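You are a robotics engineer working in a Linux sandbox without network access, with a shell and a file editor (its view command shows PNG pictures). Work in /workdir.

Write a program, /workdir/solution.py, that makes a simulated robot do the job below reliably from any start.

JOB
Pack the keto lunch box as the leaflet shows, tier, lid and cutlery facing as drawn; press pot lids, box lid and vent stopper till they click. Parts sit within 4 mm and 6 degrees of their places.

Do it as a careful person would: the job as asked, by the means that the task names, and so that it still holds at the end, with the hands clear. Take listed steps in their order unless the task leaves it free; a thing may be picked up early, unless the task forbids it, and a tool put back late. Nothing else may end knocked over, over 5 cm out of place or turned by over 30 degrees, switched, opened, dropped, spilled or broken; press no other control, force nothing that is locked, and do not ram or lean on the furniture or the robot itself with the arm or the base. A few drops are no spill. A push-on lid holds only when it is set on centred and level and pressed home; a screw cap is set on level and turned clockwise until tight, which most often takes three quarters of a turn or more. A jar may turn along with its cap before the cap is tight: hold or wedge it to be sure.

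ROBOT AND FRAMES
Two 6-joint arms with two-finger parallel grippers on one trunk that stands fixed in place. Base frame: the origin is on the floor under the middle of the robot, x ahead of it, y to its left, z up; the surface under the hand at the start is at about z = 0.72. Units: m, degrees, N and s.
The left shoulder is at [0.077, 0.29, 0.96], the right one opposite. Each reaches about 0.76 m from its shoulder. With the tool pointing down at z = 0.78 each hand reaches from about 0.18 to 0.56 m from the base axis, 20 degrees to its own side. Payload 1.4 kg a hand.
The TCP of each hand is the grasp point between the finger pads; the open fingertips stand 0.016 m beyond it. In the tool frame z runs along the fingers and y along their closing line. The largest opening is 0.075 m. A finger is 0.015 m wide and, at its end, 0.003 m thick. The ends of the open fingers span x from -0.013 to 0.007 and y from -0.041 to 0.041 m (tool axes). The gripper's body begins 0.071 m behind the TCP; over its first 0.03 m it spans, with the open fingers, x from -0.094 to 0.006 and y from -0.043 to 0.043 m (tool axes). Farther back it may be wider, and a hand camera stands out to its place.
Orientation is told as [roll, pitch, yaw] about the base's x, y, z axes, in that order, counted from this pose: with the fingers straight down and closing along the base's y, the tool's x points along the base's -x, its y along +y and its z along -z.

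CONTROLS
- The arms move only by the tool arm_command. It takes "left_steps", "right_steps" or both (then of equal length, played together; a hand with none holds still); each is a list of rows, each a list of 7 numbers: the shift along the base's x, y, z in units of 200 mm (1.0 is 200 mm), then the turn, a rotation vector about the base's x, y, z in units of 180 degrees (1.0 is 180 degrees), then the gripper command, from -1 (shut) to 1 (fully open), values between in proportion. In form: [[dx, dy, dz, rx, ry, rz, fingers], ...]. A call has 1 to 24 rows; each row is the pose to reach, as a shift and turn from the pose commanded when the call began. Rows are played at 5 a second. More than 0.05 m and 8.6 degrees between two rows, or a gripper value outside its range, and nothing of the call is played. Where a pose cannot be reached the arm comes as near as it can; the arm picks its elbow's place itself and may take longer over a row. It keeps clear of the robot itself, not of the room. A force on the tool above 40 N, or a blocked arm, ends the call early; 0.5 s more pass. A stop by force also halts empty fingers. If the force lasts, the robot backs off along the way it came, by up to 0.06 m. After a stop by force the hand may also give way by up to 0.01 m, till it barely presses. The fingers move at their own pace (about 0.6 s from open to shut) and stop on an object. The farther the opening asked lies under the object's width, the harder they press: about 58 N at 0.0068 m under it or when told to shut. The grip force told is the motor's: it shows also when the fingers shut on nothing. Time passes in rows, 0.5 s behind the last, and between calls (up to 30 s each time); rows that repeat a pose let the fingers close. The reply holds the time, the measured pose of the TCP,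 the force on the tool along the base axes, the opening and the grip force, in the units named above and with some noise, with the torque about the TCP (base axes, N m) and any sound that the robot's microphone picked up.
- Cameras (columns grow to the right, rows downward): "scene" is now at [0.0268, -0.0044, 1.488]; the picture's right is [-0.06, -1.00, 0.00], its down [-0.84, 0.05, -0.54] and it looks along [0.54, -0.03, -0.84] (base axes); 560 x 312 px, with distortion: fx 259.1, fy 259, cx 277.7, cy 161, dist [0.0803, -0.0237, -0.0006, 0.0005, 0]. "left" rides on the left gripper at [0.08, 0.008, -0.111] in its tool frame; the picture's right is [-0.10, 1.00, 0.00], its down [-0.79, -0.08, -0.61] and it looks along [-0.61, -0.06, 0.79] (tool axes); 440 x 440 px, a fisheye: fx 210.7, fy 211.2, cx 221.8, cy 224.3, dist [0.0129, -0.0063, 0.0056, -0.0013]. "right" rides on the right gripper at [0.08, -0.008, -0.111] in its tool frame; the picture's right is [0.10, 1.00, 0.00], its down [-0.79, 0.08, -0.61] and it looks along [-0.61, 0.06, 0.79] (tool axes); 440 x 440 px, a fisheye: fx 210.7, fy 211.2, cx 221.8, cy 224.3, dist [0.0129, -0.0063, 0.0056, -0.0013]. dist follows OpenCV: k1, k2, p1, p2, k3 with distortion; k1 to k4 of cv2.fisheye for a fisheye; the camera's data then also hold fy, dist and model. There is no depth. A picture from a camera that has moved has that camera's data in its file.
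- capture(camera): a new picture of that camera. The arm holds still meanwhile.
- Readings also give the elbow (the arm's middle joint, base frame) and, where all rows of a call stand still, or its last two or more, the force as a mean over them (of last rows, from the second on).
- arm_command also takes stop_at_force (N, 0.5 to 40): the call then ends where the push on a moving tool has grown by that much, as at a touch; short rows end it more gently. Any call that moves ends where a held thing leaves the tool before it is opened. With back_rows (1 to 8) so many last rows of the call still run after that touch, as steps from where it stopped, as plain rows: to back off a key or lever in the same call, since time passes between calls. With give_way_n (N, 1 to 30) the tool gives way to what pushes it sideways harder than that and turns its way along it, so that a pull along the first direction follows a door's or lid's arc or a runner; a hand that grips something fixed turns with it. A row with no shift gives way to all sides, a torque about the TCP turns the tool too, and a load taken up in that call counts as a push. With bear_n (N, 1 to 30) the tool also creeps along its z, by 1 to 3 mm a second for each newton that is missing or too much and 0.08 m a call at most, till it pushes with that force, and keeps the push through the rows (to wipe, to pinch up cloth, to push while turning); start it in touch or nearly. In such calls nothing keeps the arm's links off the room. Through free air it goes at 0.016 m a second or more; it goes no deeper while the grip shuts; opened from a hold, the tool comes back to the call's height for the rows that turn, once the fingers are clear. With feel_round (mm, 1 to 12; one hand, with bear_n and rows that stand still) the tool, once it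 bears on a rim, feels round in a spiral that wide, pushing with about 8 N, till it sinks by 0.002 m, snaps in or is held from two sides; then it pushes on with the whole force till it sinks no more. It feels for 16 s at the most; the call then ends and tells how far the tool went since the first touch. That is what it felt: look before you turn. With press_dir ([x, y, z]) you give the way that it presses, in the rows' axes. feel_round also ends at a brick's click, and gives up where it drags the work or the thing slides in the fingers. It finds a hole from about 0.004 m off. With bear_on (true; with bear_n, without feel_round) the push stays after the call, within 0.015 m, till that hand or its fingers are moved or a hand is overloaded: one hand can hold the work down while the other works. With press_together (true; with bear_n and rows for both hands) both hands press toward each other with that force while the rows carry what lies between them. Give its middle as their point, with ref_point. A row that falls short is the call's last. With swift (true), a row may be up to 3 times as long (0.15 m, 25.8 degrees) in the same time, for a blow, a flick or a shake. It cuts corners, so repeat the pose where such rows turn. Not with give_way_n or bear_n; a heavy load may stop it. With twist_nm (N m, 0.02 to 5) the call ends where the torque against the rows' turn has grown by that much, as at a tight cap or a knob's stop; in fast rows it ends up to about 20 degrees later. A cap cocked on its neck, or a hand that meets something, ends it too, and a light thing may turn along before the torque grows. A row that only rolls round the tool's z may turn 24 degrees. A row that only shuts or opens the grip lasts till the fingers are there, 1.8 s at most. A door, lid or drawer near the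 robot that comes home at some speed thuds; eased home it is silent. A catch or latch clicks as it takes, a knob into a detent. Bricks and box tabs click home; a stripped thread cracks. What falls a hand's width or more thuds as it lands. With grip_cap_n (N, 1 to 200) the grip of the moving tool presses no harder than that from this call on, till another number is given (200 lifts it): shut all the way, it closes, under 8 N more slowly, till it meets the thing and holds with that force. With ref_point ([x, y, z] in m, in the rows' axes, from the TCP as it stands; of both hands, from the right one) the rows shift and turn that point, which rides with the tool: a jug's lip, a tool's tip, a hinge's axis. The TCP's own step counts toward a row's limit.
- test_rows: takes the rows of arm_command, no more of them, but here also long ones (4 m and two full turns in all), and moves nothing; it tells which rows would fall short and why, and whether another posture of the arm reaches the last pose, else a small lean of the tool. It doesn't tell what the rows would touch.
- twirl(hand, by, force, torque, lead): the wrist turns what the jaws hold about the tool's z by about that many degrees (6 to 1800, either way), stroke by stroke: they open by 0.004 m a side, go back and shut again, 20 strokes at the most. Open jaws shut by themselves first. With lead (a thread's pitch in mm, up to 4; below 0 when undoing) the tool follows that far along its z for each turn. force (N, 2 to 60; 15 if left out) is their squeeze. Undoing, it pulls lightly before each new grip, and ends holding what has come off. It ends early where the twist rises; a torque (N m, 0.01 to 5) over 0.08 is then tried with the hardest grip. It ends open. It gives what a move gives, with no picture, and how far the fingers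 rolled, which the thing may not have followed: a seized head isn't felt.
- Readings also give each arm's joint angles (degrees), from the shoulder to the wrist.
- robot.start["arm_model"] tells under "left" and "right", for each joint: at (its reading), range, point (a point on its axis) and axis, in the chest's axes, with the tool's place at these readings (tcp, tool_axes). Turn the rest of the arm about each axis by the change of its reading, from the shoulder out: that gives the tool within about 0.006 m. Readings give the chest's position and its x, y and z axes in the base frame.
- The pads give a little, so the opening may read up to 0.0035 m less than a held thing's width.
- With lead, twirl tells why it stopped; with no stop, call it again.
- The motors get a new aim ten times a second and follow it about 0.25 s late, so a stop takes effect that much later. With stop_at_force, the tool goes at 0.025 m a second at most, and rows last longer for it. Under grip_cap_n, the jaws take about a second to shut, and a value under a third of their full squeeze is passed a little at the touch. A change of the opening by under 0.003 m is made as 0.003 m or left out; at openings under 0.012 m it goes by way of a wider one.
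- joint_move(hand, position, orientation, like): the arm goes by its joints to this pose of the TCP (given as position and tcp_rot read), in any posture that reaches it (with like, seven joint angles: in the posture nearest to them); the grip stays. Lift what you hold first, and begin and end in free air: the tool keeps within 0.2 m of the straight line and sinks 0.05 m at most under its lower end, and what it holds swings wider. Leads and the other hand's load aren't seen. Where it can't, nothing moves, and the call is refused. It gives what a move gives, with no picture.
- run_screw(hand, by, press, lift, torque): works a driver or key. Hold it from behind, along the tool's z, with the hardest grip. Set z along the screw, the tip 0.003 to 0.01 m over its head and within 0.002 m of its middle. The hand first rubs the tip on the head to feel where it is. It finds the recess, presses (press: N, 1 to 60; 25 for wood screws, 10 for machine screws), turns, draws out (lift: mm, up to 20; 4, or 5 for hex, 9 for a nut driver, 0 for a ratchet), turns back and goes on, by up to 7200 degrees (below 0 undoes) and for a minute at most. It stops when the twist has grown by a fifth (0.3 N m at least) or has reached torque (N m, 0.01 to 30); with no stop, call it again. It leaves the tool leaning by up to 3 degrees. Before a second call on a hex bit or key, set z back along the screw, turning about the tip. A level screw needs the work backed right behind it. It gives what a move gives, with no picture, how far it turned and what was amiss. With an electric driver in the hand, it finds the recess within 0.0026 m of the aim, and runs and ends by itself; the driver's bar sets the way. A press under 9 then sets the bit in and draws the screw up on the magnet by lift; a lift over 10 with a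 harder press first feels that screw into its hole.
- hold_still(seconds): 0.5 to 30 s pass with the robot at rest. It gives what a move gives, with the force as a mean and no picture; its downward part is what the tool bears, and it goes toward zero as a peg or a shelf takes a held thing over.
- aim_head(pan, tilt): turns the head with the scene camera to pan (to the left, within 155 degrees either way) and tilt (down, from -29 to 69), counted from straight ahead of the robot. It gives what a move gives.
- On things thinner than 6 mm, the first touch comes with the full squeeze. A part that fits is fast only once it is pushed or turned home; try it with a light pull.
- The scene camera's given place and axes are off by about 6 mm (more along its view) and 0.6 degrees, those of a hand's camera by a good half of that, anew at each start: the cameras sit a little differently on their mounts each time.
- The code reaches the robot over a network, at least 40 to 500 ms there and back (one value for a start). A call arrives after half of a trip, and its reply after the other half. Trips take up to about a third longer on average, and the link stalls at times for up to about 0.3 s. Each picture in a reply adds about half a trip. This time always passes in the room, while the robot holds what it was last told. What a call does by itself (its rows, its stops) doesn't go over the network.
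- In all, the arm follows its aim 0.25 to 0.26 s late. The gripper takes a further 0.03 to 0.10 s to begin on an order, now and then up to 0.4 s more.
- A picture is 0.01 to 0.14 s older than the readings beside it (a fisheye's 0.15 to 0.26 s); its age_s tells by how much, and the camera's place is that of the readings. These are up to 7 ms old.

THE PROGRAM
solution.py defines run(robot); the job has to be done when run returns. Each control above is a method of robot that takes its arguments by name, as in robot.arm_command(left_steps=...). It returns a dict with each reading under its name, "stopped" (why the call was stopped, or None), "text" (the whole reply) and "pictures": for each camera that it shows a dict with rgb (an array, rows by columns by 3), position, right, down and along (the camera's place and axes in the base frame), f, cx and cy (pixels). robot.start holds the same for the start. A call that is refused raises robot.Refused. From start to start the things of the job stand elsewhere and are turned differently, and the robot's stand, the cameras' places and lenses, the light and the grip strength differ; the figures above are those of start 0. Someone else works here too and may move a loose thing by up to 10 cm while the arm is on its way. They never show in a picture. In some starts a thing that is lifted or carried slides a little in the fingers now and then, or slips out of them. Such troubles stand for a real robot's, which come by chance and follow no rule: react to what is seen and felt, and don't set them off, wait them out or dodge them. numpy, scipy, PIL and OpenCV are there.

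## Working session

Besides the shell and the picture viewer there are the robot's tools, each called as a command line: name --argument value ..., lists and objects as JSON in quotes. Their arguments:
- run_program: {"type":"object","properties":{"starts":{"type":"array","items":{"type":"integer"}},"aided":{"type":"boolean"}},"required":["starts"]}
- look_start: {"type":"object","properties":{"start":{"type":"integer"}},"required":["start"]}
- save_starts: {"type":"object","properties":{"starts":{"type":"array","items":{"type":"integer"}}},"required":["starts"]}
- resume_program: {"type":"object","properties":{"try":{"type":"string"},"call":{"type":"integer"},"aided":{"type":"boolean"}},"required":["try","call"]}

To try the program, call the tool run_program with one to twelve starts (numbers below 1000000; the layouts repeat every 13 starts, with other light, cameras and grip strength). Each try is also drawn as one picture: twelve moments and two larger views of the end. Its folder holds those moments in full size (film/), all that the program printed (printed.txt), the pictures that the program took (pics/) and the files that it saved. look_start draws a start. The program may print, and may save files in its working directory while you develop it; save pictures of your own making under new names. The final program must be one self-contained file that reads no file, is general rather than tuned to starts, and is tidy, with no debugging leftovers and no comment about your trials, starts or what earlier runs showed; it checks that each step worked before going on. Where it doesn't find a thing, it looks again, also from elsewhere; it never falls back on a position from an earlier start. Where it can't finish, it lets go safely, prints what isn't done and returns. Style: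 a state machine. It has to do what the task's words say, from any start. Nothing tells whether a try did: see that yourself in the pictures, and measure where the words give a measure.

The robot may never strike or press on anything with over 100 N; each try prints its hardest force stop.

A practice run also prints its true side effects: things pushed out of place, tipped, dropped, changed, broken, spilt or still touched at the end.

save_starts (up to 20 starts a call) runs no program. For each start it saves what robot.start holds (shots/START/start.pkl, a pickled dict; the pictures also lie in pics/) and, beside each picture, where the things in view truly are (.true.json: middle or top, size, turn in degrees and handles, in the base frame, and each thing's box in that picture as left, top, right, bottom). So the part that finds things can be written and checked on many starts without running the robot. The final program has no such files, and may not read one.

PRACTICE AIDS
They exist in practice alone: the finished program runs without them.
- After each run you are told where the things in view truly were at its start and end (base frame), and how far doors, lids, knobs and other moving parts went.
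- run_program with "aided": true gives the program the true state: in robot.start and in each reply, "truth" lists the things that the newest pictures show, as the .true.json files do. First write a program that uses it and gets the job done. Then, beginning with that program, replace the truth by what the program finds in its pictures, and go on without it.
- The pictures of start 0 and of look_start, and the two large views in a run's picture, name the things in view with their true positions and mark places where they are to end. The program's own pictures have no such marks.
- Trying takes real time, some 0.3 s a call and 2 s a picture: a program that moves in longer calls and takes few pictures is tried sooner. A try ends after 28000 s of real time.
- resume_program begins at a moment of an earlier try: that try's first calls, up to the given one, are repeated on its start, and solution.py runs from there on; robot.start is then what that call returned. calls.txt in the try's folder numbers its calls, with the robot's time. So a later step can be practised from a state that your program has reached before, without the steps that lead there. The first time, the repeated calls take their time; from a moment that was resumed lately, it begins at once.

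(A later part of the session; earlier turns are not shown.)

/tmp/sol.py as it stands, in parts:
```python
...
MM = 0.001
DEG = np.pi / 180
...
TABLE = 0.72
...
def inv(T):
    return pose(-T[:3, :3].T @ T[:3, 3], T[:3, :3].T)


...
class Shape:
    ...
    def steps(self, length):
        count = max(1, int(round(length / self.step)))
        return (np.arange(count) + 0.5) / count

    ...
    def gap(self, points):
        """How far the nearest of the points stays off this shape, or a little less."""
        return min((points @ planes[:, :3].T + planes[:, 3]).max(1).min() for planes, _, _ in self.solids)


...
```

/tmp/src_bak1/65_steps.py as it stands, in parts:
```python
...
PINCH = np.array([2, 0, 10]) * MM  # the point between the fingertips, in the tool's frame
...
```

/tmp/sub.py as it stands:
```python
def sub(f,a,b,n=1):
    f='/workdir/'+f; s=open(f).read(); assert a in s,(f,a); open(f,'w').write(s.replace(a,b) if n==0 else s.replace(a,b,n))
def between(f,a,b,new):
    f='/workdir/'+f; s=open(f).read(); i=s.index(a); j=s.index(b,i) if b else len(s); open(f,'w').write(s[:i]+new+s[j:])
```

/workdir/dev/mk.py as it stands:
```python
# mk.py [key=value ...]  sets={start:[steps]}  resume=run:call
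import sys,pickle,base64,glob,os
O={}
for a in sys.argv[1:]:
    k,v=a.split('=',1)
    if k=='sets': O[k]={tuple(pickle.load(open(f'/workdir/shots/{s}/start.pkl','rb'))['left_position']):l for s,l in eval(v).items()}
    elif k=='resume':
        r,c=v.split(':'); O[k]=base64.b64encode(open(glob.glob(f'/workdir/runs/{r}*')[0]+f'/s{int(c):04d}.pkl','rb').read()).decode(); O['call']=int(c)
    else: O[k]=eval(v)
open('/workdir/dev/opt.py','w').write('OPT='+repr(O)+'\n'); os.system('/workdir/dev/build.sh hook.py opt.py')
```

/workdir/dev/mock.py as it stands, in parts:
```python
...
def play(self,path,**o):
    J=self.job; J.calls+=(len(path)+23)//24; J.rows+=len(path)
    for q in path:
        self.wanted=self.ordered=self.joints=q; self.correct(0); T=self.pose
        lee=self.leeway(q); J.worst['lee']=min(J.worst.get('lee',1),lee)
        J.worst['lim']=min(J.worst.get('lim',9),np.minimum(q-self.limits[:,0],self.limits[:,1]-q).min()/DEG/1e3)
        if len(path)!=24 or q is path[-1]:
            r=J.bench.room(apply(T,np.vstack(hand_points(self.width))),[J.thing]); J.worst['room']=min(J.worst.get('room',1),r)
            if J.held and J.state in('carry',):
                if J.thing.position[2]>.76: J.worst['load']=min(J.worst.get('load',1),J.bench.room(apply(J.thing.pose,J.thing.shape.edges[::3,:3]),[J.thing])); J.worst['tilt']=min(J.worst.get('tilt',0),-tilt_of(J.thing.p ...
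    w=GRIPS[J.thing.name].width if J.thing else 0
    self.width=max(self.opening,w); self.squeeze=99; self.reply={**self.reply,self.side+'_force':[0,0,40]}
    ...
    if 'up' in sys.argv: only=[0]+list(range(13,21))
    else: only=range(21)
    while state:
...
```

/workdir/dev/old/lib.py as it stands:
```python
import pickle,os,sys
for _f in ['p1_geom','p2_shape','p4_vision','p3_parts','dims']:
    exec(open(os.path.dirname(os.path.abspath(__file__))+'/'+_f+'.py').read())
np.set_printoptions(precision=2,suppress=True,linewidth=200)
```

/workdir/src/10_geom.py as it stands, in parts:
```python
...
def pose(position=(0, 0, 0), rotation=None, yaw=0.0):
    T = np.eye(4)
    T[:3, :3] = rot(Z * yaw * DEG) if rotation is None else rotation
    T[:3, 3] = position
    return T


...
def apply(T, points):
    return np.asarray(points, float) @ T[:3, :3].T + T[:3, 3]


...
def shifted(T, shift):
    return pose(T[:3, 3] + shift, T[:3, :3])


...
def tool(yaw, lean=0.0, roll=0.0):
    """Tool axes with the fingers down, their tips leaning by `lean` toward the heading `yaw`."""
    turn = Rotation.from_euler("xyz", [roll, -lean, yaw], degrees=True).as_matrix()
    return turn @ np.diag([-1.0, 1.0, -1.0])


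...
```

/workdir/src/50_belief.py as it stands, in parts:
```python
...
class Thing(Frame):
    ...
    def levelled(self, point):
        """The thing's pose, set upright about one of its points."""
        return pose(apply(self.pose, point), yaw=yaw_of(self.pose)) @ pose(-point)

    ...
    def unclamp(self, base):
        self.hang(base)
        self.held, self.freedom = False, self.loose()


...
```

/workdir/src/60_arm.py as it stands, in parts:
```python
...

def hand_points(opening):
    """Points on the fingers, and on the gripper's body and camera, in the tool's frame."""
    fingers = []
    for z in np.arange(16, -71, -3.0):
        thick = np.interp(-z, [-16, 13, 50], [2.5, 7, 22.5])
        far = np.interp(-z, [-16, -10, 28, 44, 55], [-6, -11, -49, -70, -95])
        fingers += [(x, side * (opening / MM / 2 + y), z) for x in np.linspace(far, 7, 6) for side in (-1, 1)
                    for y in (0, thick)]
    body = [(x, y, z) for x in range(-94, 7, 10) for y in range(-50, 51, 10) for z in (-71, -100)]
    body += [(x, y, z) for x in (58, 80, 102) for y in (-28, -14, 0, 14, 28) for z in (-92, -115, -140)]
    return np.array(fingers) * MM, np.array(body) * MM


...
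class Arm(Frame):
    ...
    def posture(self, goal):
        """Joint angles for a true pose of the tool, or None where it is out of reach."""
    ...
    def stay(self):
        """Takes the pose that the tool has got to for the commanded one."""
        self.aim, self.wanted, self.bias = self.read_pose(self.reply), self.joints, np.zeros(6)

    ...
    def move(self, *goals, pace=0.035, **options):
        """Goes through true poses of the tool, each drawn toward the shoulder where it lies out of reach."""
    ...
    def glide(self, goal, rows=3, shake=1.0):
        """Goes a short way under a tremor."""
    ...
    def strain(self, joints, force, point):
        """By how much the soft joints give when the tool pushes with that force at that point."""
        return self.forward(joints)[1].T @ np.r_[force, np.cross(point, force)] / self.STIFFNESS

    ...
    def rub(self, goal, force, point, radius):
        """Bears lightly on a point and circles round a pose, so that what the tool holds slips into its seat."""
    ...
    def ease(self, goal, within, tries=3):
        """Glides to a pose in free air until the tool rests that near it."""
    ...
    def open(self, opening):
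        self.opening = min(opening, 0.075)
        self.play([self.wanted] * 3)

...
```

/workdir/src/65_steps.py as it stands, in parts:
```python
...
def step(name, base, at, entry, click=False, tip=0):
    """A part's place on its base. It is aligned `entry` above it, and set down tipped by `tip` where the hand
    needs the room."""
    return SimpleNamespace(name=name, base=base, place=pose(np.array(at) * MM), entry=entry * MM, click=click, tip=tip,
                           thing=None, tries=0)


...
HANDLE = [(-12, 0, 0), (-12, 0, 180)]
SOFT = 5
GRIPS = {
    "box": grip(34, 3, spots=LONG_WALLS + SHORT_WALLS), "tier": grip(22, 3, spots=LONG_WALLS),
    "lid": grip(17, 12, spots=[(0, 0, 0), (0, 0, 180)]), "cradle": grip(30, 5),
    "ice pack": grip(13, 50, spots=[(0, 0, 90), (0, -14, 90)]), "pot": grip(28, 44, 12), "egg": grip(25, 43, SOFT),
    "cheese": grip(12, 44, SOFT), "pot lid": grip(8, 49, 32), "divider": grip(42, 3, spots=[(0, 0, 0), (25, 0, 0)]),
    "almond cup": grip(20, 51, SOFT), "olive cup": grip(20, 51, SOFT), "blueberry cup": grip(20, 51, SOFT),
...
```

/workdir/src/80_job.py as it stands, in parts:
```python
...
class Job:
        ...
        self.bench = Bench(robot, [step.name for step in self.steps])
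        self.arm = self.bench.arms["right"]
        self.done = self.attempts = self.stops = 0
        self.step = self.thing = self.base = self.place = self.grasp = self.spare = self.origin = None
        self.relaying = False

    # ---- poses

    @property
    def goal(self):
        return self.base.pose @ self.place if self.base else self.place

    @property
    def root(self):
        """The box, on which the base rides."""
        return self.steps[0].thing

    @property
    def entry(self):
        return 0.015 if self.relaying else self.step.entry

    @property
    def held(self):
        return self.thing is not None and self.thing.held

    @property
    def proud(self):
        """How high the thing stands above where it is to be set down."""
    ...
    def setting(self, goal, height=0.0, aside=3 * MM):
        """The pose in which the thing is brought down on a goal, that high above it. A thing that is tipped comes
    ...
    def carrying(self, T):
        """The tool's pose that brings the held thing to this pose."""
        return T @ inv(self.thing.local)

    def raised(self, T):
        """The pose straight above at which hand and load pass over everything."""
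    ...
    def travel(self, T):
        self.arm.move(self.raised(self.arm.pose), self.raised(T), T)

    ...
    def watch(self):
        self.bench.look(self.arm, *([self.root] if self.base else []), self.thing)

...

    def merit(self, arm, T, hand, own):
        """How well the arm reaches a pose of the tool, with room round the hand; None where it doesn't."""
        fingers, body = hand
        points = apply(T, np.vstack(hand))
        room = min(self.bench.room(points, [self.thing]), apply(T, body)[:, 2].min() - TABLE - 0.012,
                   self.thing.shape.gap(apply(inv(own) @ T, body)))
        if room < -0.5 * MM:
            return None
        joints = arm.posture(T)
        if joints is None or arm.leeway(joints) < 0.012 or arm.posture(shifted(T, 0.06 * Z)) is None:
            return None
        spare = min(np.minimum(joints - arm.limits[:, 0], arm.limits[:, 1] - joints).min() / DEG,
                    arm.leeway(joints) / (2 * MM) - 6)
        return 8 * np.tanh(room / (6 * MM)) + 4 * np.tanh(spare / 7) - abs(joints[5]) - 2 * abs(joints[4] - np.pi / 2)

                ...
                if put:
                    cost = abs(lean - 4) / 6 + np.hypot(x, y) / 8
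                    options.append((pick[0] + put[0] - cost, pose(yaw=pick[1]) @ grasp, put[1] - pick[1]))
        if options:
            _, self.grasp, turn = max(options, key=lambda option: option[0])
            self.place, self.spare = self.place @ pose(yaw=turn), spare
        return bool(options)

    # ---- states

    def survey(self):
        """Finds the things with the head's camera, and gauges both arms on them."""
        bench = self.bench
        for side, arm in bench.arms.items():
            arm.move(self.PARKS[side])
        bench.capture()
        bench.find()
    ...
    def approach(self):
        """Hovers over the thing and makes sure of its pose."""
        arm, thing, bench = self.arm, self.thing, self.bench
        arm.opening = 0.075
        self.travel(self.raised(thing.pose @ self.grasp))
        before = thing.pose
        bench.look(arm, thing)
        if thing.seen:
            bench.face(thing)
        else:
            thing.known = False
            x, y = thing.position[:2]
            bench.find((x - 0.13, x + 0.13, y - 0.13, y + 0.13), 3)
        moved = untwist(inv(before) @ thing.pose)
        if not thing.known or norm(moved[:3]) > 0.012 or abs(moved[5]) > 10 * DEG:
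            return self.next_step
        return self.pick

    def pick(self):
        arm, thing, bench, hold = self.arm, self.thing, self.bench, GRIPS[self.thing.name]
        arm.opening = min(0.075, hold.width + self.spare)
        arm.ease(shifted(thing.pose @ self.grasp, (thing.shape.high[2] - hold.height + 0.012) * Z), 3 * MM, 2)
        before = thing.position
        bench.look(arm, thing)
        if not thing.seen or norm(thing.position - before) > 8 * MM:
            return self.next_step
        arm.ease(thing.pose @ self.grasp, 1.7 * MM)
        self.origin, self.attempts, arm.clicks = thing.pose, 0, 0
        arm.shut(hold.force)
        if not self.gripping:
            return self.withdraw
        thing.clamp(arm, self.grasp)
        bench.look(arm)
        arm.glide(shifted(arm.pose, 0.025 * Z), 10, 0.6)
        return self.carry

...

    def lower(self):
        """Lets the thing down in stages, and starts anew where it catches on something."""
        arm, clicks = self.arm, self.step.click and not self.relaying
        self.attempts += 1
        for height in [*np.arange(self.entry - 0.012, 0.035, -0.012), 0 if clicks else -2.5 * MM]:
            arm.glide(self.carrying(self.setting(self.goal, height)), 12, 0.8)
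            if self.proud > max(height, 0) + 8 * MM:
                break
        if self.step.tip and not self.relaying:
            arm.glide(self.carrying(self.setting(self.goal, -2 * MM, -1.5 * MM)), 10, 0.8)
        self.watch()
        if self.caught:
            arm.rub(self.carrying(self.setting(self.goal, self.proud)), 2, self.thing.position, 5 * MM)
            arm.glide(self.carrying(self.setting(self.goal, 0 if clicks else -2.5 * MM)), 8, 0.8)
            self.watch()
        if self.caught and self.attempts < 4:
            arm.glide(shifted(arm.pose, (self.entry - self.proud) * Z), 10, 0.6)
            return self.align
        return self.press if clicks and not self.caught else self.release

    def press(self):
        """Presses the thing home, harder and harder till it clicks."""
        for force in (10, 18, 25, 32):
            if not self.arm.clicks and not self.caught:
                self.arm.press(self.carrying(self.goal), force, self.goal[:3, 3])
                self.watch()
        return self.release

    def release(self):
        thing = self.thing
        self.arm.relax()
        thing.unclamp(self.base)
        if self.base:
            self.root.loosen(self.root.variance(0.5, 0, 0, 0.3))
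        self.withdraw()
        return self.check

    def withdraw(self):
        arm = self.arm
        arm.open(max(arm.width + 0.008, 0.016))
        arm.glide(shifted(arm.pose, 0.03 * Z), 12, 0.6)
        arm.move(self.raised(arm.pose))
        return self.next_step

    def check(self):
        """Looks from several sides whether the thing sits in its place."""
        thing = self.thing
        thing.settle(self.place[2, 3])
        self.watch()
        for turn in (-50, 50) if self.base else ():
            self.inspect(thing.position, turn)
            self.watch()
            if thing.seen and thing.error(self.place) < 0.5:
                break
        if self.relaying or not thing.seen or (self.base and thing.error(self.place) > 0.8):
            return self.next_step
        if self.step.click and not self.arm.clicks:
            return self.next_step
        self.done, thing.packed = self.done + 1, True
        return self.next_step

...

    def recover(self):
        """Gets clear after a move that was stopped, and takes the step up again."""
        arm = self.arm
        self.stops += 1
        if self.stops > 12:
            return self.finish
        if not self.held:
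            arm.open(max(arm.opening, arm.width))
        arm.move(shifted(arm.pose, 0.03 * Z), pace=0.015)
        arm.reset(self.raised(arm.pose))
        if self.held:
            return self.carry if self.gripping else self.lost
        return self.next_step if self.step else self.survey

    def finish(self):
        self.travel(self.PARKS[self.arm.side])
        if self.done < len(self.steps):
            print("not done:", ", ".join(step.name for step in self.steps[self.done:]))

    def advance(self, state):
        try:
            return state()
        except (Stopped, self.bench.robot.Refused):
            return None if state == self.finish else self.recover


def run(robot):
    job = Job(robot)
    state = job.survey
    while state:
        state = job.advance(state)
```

```bash
cd /workdir && cat > /tmp/e2.py <<'E'
exec(open('/tmp/sub.py').read())
J='src/80_job.py'
sub(J,'''    @property
    def held(self):''','''    @property
    def clicks(self):
        """Whether the thing is to be pressed home where it is going."""
        return self.step.click and not self.relaying

    @property
    def taking(self):
        """The tool's pose for the grasp."""
        return self.thing.levelled(apply(self.grasp, PINCH)) @ self.grasp

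    @property
    def held(self):''')
between(J,'    def merit(','    # ---- states','''    def merit(self, arm, T, hand, own, push):
        """How well the arm reaches a pose of the tool, and pushes there, with room round the hand; None where it
        doesn't."""
        fingers, body = hand
        points = apply(T, np.vstack(hand))
        room = min(self.bench.room(points, [self.thing]), apply(T, body)[:, 2].min() - TABLE - 0.012,
                   self.thing.shape.gap(apply(inv(own) @ T, body)))
        joints = arm.posture(T) if room > -0.5 * MM else None
        if joints is None or arm.posture(shifted(T, 0.06 * Z)) is None:
            return None
        leeway = min(arm.leeway(joints), arm.leeway(joints + arm.strain(joints, -push * Z, own[:3, 3])))
        if leeway < 0.012:
            return None
        spare = min(np.minimum(joints - arm.limits[:, 0], arm.limits[:, 1] - joints).min() / DEG, leeway / (2 * MM) - 6)
        return 8 * np.tanh(room / (6 * MM)) + 4 * np.tanh(spare / 7) - abs(joints[5]) - 2 * abs(joints[4] - np.pi / 2)

    def best_turn(self, arm, T, grasp, opening, setting=lambda T: T, push=0):
        """The merit of the best among the turns that leave a thing at this pose looking the same, and that turn."""
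        hand, options = hand_points(opening), []
        for turn in range(0, 360, self.thing.shape.period or 12):
            own = setting(T @ pose(yaw=turn))
            merit = self.merit(arm, own @ grasp, hand, own, push)
            if merit is not None:
                options.append((merit, turn))
        return max(options, default=None)

    def choose_grasp(self, arm, spare):
        """Settles on the grasp that suits best both where the thing is, with the fingers open by that much to
        spare, and where it goes. What is to be pressed is held upright, as a leaning tool slides off."""
        hold, options = GRIPS[self.thing.name], []
        leans, liked, push = (range(-8, 9, 4), -4, PUSHES[-1]) if self.clicks else (range(-8, 49, 4), 4, 0)
        for x, y, heading in hold.spots:
            for lean in leans:
                pinch = np.array([x * MM, y * MM, hold.height])
                grasp = pose(pinch, tool(heading, lean)) @ pose(-PINCH)
                pick = self.best_turn(arm, self.thing.levelled(pinch), grasp, hold.width + spare)
                put = pick and self.best_turn(arm, self.goal, grasp, hold.width + 0.006, self.setting, push)
                if put:
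                    cost = abs(lean - liked) / 6 + np.hypot(x, y) / 8
                    options.append((pick[0] + put[0] - cost, pose(yaw=pick[1]) @ grasp, put[1] - pick[1]))
        if options:
            _, self.grasp, turn = max(options, key=lambda option: option[0])
            self.place, self.spare = self.place @ pose(yaw=turn), spare
        return bool(options)

''')
sub(J,'self.travel(self.raised(thing.pose @ self.grasp))','self.travel(self.raised(self.taking))')
sub(J,'arm.ease(shifted(thing.pose @ self.grasp, (thing','arm.ease(shifted(self.taking, (thing')
sub(J,'arm.ease(thing.pose @ self.grasp, 1.7 * MM)','arm.ease(self.taking, 1.7 * MM)')
between(J,'    def lower(self):','    def release(self):','''    def lower(self):
        """Lets the thing down in stages, and starts anew where it catches on something."""
        arm, seat = self.arm, 0 if self.clicks else -1.2 * MM
        self.attempts += 1
        for height in [*np.arange(self.entry - 0.012, 0.035, -0.012), seat]:
            arm.glide(self.carrying(self.setting(self.goal, height)), 12, 0.8)
            if self.proud > max(height, 0) + 8 * MM:
                break
        if self.step.tip and not self.relaying:
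            arm.glide(self.carrying(self.setting(self.goal, -2 * MM, -1.5 * MM)), 10, 0.8)
        self.watch()
        if self.caught:
            arm.rub(self.carrying(self.setting(self.goal, self.proud)), 2, self.thing.position, 5 * MM)
            arm.glide(self.carrying(self.setting(self.goal, seat)), 8, 0.8)
            self.watch()
        if self.caught and self.attempts < 4:
            arm.glide(shifted(arm.pose, (self.entry - self.proud) * Z), 10, 0.6)
            return self.align
        return self.press if self.clicks and not self.caught else self.release

    def press(self):
        """Presses the thing home, harder and harder till it clicks."""
        for force in PUSHES:
            if not self.arm.clicks and not self.caught:
                self.arm.press(self.carrying(self.goal), force, self.goal[:3, 3])
                self.watch()
        return self.release

''')
between(J,'    def recover(self):','def run(robot)','''    def recover(self):
        """Gets clear after a move that was stopped, and takes the step up again."""
        arm = self.arm
        self.stops += 1
        if self.stops > 12:
            return self.finish
        if not self.held:
            arm.open(max(arm.opening, arm.width + 0.008))
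        arm.move(shifted(arm.pose, 0.03 * Z), pace=0.015)
        arm.move(self.raised(arm.pose))
        arm.glide(arm.pose)
        arm.stay()
        if self.held:
            return self.carry if self.gripping else self.lost
        return self.next_step if self.step else self.survey

    def finish(self):
        if self.done < len(self.steps):
            print("not done:", ", ".join(step.name for step in self.steps[self.done:]))
        return self.put_back if self.held else self.park

    def put_back(self):
        self.travel(self.carrying(shifted(self.origin, 0.015 * Z)))
        self.arm.glide(self.carrying(self.origin))
        return self.let_go

    def let_go(self):
        self.thing.unclamp(None)
        self.withdraw()
        return self.park

    def park(self):
        self.travel(self.PARKS[self.arm.side])

    def advance(self, state):
        """Runs a state and gives the next one."""
        try:
            return state()
        except (Stopped, self.bench.robot.Refused):
            return {self.put_back: self.let_go, self.let_go: self.park, self.park: None}.get(state, self.recover)


''')
sub(J,'if self.step.click and not self.arm.clicks:','if self.clicks and not self.arm.clicks:')
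sub('src/65_steps.py','SOFT = 5\n','SOFT = 5  # the grip on food, in newtons\nPUSHES = 10, 18, 25, 32\n')
E
python3 /tmp/e2.py; cd dev; (python3 mock.py 8 12 v > /tmp/m1.txt 2>&1 &) ; python3 mock.py 0 v > /tmp/m2.txt 2>&1; sleep 150; cat /tmp/m2.txt /tmp/m1.txt
```

```text
 0  0 box           r lean  24 g( 121    0) yaw    0>   0 j6   13> -37 at [ 335. -380.] lee 57 lim 2 room 37 load 33 tilt 0
 0  1 cradle        r lean   4 g(   0    0) yaw    0> -90 j6    3>  68 lee 47 lim 22 room 22 load 25 tilt 0
 0  2 ice pack      r lean   8 g(   0    0) yaw  -90>   2 j6   68> -24 lee 47 lim 24 room 4 load 22 tilt -11
 0  3 pot           r lean  16 g(   0   -0) yaw   -6>   6 j6   -5>  -6 lee 71 lim 12 room 3 load 25 tilt 0
 0  4 pot           r lean  -8 g(   0   -0) yaw   90> -54 j6 -101>  42 lee 64 lim 1 room 7 load 25 tilt 0
 0  5 egg           r lean  24 g(  -0   -0) yaw   -6>  -6 j6    4>  -8 lee 57 lim 30 room 6 load 50 tilt 0
 0  6 egg           r lean   4 g(   0    0) yaw  -90>   6 j6   93> -22 lee 21 lim 1 room 1 load 50 tilt 0
 0  7 cheese        r lean  32 g(   0    0) yaw   -6> -18 j6    4>  -9 lee 50 lim 18 room 3 load 25 tilt 0
 0  8 cheese        r lean  28 g(   0    0) yaw    6>-102 j6   -0>  75 lee 94 lim 5 room 3 load 25 tilt 0
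 0  9 pot lid       r lean  28 g(   0   -0) yaw  -12>  54 j6    3>  -0 at [310.  40.] lee 48 lim 1 room 10 load 29 tilt 0
 0  9 pot lid       r lean  -4 g(  -0    0) yaw   54>-102 j6   -0>  91 lee 52 lim 10 room 3 load 25 tilt 0
 0 10 pot lid       r lean  32 g(   0   -0) yaw  -12>  54 j6   -4>  -0 at [310.  40.] lee 45 lim 2 room 15 load 29 tilt 0
 0 10 pot lid       r lean  -4 g(  -0    0) yaw   54> -30 j6   -0>  24 lee 42 lim 10 room 3 load 25 tilt 0
 0 11 divider       r lean   8 g(   0   -0) yaw   90>  -0 j6  -50>  -8 lee 48 lim 6 room 5 load 26 tilt 0
 0 12 divider       r lean  20 g(   0    0) yaw   90>  -0 j6  -55> -24 lee 27 lim 6 room 12 load 26 tilt 0
 0 13 tier          l lean   8 g(   0   76) yaw   -5> -90 j6   -4> -46 at [274.  40.] lee 144 lim 0 room 20 load 41 tilt 0
 0 13 tier          r lean   4 g(   0   76) yaw   90>  90 j6  -38> -98 lee 116 lim 5 room 9 load 26 tilt 0
 0 14 almond cup    r lean   8 g(   0    0) yaw   -6> -54 j6  -25>  50 lee 80 lim 2 room 12 load 25 tilt 0
 0 15 olive cup     r lean  24 g(   0    0) yaw  -30> -30 j6    2>  14 lee 33 lim 1 room 10 load 25 tilt 0
 0 16 blueberry cup r lean  40 g(  -0    0) yaw  -30> -42 j6    5>  12 lee 34 lim 2 room 7 load 25 tilt 0
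 0 17 lid           l lean  12 g(   0    0) yaw   -5> -90 j6  -16> -38 at [274.  40.] lee 90 lim 0 room 50 load 50 tilt 0
 0 17 lid           r lean  -4 g(   0    0) yaw   90>  90 j6  -28> -95 lee 87 lim 5 room 17 load 26 tilt 0
 0 18 stopper       r lean  -4 g(   0    0) yaw   24> -42 j6   -2>   8 lee 109 lim 0 room 1 load 33 tilt 0
 0 19 spoon         r lean   4 g( -12    0) yaw   90>  90 j6  -56> -96 lee 137 lim 14 room 3 load 34 tilt 0
 0 20 fork          r lean   4 g( -12    0) yaw   90>  90 j6  -41> -99 lee 105 lim 2 room 3 load 29 tilt 0
0 calls 636 pics 225 rows 6458 cpu 98
 8  0 box           r lean  24 g( 121    0) yaw    0>   0 j6   13> -44 at [ 299. -400.] lee 77 lim 2 room 50 load 33 tilt 0
 8  1 cradle        r lean   4 g(   0    0) yaw    3> -90 j6   -2>  61 lee 47 lim 28 room 22 load 23 tilt 0
 8  2 ice pack      r lean   8 g(   0    0) yaw  -87>   2 j6   62> -31 lee 13 lim 28 room 4 load 22 tilt -11
 8  3 pot           r lean  16 g(   0    0) yaw  -15>   6 j6    3> -10 lee 35 lim 28 room 3 load 25 tilt 0
 8  4 pot           r lean  -4 g(   0    0) yaw   81> -54 j6  -95>  38 lee 23 lim 6 room 7 load 25 tilt 0
 8  5 egg           r lean  20 g(   0    0) yaw   -3>  -6 j6   -0> -14 lee 27 lim 28 room 4 load 50 tilt 0
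 8  6 egg           r lean   4 g(  -0    0) yaw    9> -90 j6   -3>  57 lee 61 lim 10 room 2 load 50 tilt 0
 8  7 cheese        r lean  24 g(  -0   -0) yaw   -3> -78 j6    1>  46 lee 74 lim 19 room 3 load 25 tilt 0
 8  8 cheese        r lean  24 g(   0   -0) yaw    9>-102 j6   -3>  64 lee 72 lim 20 room 3 load 25 tilt 0
 8  9 pot lid       r lean  20 g(  -0    0) yaw   -9>  54 j6   -1>  -0 at [310.  40.] lee 54 lim 5 room 10 load 29 tilt 0
 8  9 pot lid       r lean  -4 g(  -0    0) yaw   54>-114 j6   -0>  98 lee 59 lim 10 room 3 load 25 tilt 0
 8 10 pot lid       r lean  28 g(   0    0) yaw  -21>  54 j6    3>  -0 at [310.  40.] lee 48 lim 10 room 13 load 29 tilt 0
 8 10 pot lid       r lean  -4 g(   0    0) yaw   54> -54 j6   -0>  38 lee 25 lim 10 room 3 load 25 tilt 0
 8 11 divider       r lean   8 g(   0   -0) yaw   90>   0 j6  -50> -13 lee 13 lim 6 room 5 load 26 tilt 0
 8 12 divider       r lean  24 g( -25    0) yaw   90>   0 j6  -53> -29 lee 11 lim 4 room 12 load 26 tilt 0
 8 13 tier          l lean   8 g(   0   76) yaw   -1> -90 j6    2> -46 at [274.  40.] lee 145 lim 6 room 20 load 41 tilt 0
 8 13 tier          r lean   4 g(   0   76) yaw   90>  90 j6  -38>-102 lee 115 lim 5 room 9 load 26 tilt 0
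 8 14 almond cup    r lean   4 g(   0    0) yaw   -3> -54 j6  -30>  43 lee 62 lim 1 room 12 load 25 tilt 0
 8 15 olive cup     r lean  20 g(  -0   -0) yaw  -27> -18 j6   -2>  -5 lee 33 lim 3 room 11 load 25 tilt 0
 8 16 blueberry cup r lean  36 g(   0   -0) yaw  -27> -78 j6    1>  45 lee 69 lim 1 room 11 load 25 tilt 0
 8 17 lid           l lean   8 g(   0    0) yaw   -1> -90 j6  -11> -37 at [274.  40.] lee 89 lim 1 room 50 load 50 tilt 0
 8 17 lid           r lean  -4 g(   0    0) yaw   90>  90 j6  -28>-100 lee 87 lim 5 room 17 load 26 tilt 0
 8 18 stopper       r lean  -4 g(   0    0) yaw   24> -42 j6   -2>   2 lee 110 lim 0 room 1 load 33 tilt 0
 8 19 spoon         r lean  -0 g( -12    0) yaw   90>  90 j6  -55> -98 lee 141 lim 12 room 3 load 34 tilt 0
 8 20 fork          r lean  -0 g( -12    0) yaw   90>  90 j6  -40>-102 lee 99 lim 1 room 3 load 28 tilt 0
8 calls 637 pics 225 rows 6452 cpu 98
12  0 box           r lean  24 g( 121    0) yaw    0>   0 j6   13> -37 at [ 335. -380.] lee 56 lim 2 room 41 load 33 tilt 0
12  1 cradle        r lean   4 g(   0    0) yaw   -1> -90 j6    3>  68 lee 48 lim 20 room 22 load 25 tilt 0
12  2 ice pack      r lean   8 g(   0    0) yaw  -91>   2 j6   69> -24 lee 47 lim 22 room 4 load 22 tilt -11
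12  3 pot           r lean  16 g(   0   -0) yaw   -7>   6 j6   -4>  -6 lee 72 lim 8 room 3 load 25 tilt 0
12  4 pot           r lean  20 g(  -0    0) yaw  -19> 102 j6   -0>-107 lee 56 lim 3 room 2 load 25 tilt 0
12  5 egg           r lean  24 g(  -0   -0) yaw   -7>  -6 j6    4>  -8 lee 58 lim 30 room 6 load 50 tilt 0
12  6 egg           r lean  -0 g(   0    0) yaw  -91>  -6 j6   92> -11 lee 28 lim 3 room -2 load 50 tilt 0
12  7 cheese        r lean  32 g(   0    0) yaw    5> -18 j6   -7>  -9 lee 51 lim 13 room 3 load 25 tilt 0
12  8 cheese        r lean  32 g(   0    0) yaw    5>-102 j6   -0>  77 lee 95 lim 12 room 3 load 25 tilt 0
12  9 pot lid       r lean  32 g(   0   -0) yaw  -13>  54 j6    3>  -0 at [310.  40.] lee 45 lim 10 room 10 load 29 tilt 0
12  9 pot lid       r lean  -4 g(  -0    0) yaw   54>-102 j6   -0>  91 lee 50 lim 10 room 3 load 25 tilt 0
12 10 pot lid       r lean  36 g(   0    0) yaw  -13>  54 j6   -4>  -0 at [310.  40.] lee 43 lim 10 room 15 load 29 tilt 0
12 10 pot lid       r lean  -4 g(  -0    0) yaw   54> -42 j6   -0>  34 lee 47 lim 10 room 3 load 25 tilt 0
12 11 divider       r lean   8 g(   0   -0) yaw   90>  -0 j6  -50>  -8 lee 49 lim 6 room 5 load 26 tilt 0
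12 12 divider       r lean  20 g(   0    0) yaw   90>  -0 j6  -55> -24 lee 28 lim 6 room 12 load 26 tilt 0
12 13 tier          l lean   8 g(   0   76) yaw   -1> -90 j6    1> -46 at [274.  40.] lee 145 lim 2 room 20 load 41 tilt 0
12 13 tier          r lean   4 g(   0   76) yaw   90>  90 j6  -38> -98 lee 116 lim 5 room 9 load 26 tilt 0
12 14 almond cup    r lean   8 g(   0    0) yaw   -7> -54 j6  -24>  50 lee 81 lim 1 room 12 load 25 tilt 0
12 15 olive cup     r lean  24 g(   0    0) yaw  -31> -30 j6    3>  14 lee 34 lim 3 room 10 load 25 tilt 0
12 16 blueberry cup r lean  40 g(   0   -0) yaw  -19> -42 j6   -5>  12 lee 34 lim 0 room 7 load 25 tilt 0
12 17 lid           l lean  12 g(   0    0) yaw   -1> -90 j6  -11> -38 at [274.  40.] lee 90 lim 5 room 50 load 50 tilt 0
12 17 lid           r lean  -4 g(   0    0) yaw   90>  90 j6  -28> -95 lee 86 lim 5 room 17 load 26 tilt 0
12 18 stopper       r lean  -4 g(   0    0) yaw   24> -42 j6   -2>   8 lee 109 lim 0 room 1 load 33 tilt 0
12 19 spoon         r lean   4 g( -12    0) yaw   90>  90 j6  -56> -96 lee 137 lim 14 room 3 load 34 tilt 0
12 20 fork          r lean   4 g( -12    0) yaw   90>  90 j6  -41> -99 lee 105 lim 2 room 3 load 29 tilt 0
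12 calls 635 pics 225 rows 6473 cpu 71
```

```bash
cd /workdir/dev && python3 - <<'E'
s=open('mock.py').read()
s=s.replace("J.worst['room']=min(J.worst.get('room',1),r)","J.worst['room']=min(J.worst.get('room',1),r)\n            if r<-.0005 and 'w' in sys.argv: print('   ',J.state,round(r*1e3,1),T[:3,3]*1e3,self.width,[t.name for t in J.bench.known if t is not J.thing and J.bench.room(apply(T,np.vstack(hand_points(self.width))),[u for u in J.bench.known if u is not t])<0])")
s=s.replace("    else: only=range(21)","    elif 'low' in sys.argv: only=range(7)\n    else: only=range(21)")
open('mock.py','w').write(s)
E
python3 mock.py 12 low w
```

```text
    lower -1.7 [ 300.99 -380.21  759.3 ] 0.043000000000000003 ['cradle']
    release -1.7 [ 300.99 -380.21  759.3 ] 0.043000000000000003 ['cradle']
    release -1.7 [ 300.99 -380.21  759.3 ] 0.043000000000000003 ['cradle']
    release -1.7 [ 300.99 -380.21  759.3 ] 0.043000000000000003 ['cradle']
    release -1.7 [ 300.99 -380.21  759.3 ] 0.043000000000000003 ['cradle']
12  6 egg           r lean  -0 g(   0    0) yaw  -91>  -6 j6   92> -11 lee 28 lim 3 room -2 load 50 tilt 0
12 calls 178 pics 63 rows 1776 cpu 18
```

```bash
cd /workdir && cat > /tmp/e3.py <<'E'
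exec(open('/tmp/sub.py').read())
A='src/60_arm.py'
sub(A,'''def hand_points(opening):
    """Points on the fingers, and on the gripper's body and camera, in the tool's frame."""''','''def hand_points(width, spare=0.0):
    """Points on the fingers, as they open from a width by so much more, and on the gripper's body and camera."""''')
sub(A,'''[2.5, 7, 22.5])''','''[2.5, 7, 22.5]) + spare / MM / 2''')
sub(A,'side * (opening / MM / 2 + y)','side * (width / MM / 2 + y)')
J='src/80_job.py'
sub(J,'def best_turn(self, arm, T, grasp, opening, setting','def best_turn(self, arm, T, grasp, spare, setting')
sub(J,'hand, options = hand_points(opening), []','hand, options = hand_points(GRIPS[self.thing.name].width, spare), []')
sub(J,'grasp, hold.width + spare)','grasp, spare)')
sub(J,'grasp, hold.width + 0.006, self.setting','grasp, 0.006, self.setting')
E
python3 /tmp/e3.py; cd dev; (python3 mock.py 0 4 6 low v | grep -E "egg|NO|pot" > /tmp/m1.txt 2>&1 &) ; python3 mock.py 8 9 12 low v | grep -E "egg|NO|pot"; sleep 5; cat /tmp/m1.txt; cd ..; python3 dev/mk.py dump=1
```

```text
 8  3 pot           r lean  16 g(   0    0) yaw  -15>   6 j6    3> -10 lee 35 lim 28 room 3 load 25 tilt 0
 8  4 pot           r lean  -4 g(   0    0) yaw   81> -54 j6  -95>  38 lee 23 lim 6 room 7 load 25 tilt 0
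 8  5 egg           r lean  20 g(   0    0) yaw   -3>  -6 j6   -0> -14 lee 27 lim 28 room 4 load 50 tilt 0
 8  6 egg           r lean   4 g(  -0    0) yaw    9> -90 j6   -3>  57 lee 61 lim 10 room 2 load 50 tilt 0
 9  3 pot           r lean  16 g(   0   -0) yaw   -6>   6 j6   -6>  -6 lee 60 lim 21 room 3 load 25 tilt 0
 9  4 pot           r lean  -0 g(   0    0) yaw -126> -42 j6  101>  35 lee 31 lim 3 room 7 load 25 tilt 0
 9  5 egg           r lean  24 g(  -0   -0) yaw   -6>  -6 j6    3>  -9 lee 45 lim 27 room 6 load 50 tilt 0
 9  6 egg           r lean   4 g(   0    0) yaw  -54> -90 j6   57>  63 lee 74 lim 1 room 2 load 50 tilt 0
12  3 pot           r lean  16 g(   0   -0) yaw   -7>   6 j6   -4>  -6 lee 72 lim 8 room 3 load 25 tilt 0
12  4 pot           r lean  20 g(  -0    0) yaw  -19> 102 j6   -0>-107 lee 56 lim 3 room 2 load 25 tilt 0
12  5 egg           r lean  24 g(  -0   -0) yaw   -7>  -6 j6    4>  -8 lee 58 lim 30 room 6 load 50 tilt 0
12  6 egg           r lean   4 g(   0   -0) yaw  113>   6 j6 -104> -22 lee 21 lim 3 room 1 load 50 tilt 0
 0  3 pot           r lean  16 g(   0   -0) yaw   -6>   6 j6   -5>  -6 lee 71 lim 12 room 3 load 25 tilt 0
 0  4 pot           r lean  -8 g(   0   -0) yaw   90> -54 j6 -101>  42 lee 64 lim 1 room 7 load 25 tilt 0
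 0  5 egg           r lean  24 g(  -0   -0) yaw   -6>  -6 j6    4>  -8 lee 57 lim 30 room 6 load 50 tilt 0
 0  6 egg           r lean   4 g(   0    0) yaw  -90>   6 j6   93> -22 lee 21 lim 1 room 1 load 50 tilt 0
 4  3 pot           r lean  16 g(   0   -0) yaw   -6>   6 j6   -5>  -6 lee 67 lim 17 room 3 load 25 tilt 0
 4  4 pot           r lean  -0 g(   0    0) yaw   90> -42 j6 -105>  35 lee 39 lim 1 room 7 load 25 tilt 0
 4  5 egg           r lean  24 g(  -0   -0) yaw   -6>  -6 j6    3>  -9 lee 53 lim 29 room 6 load 50 tilt 0
 4  6 egg           r lean   4 g(   0    0) yaw   78>   6 j6  -68> -22 lee 17 lim 3 room 1 load 50 tilt 0
 6  3 pot           r lean  16 g(   0   -0) yaw   -7>   6 j6   -4>  -6 lee 72 lim 16 room 3 load 25 tilt 0
 6  4 pot           r lean  -0 g(   0    0) yaw   89> -42 j6 -104>  36 lee 43 lim 1 room 7 load 25 tilt 0
 6  5 egg           r lean  24 g(  -0   -0) yaw   -7>  -6 j6    4>  -9 lee 57 lim 30 room 6 load 50 tilt 0
 6  6 egg           r lean   4 g(   0    0) yaw  -79>   6 j6   81> -22 lee 21 lim 1 room 1 load 50 tilt 0
```

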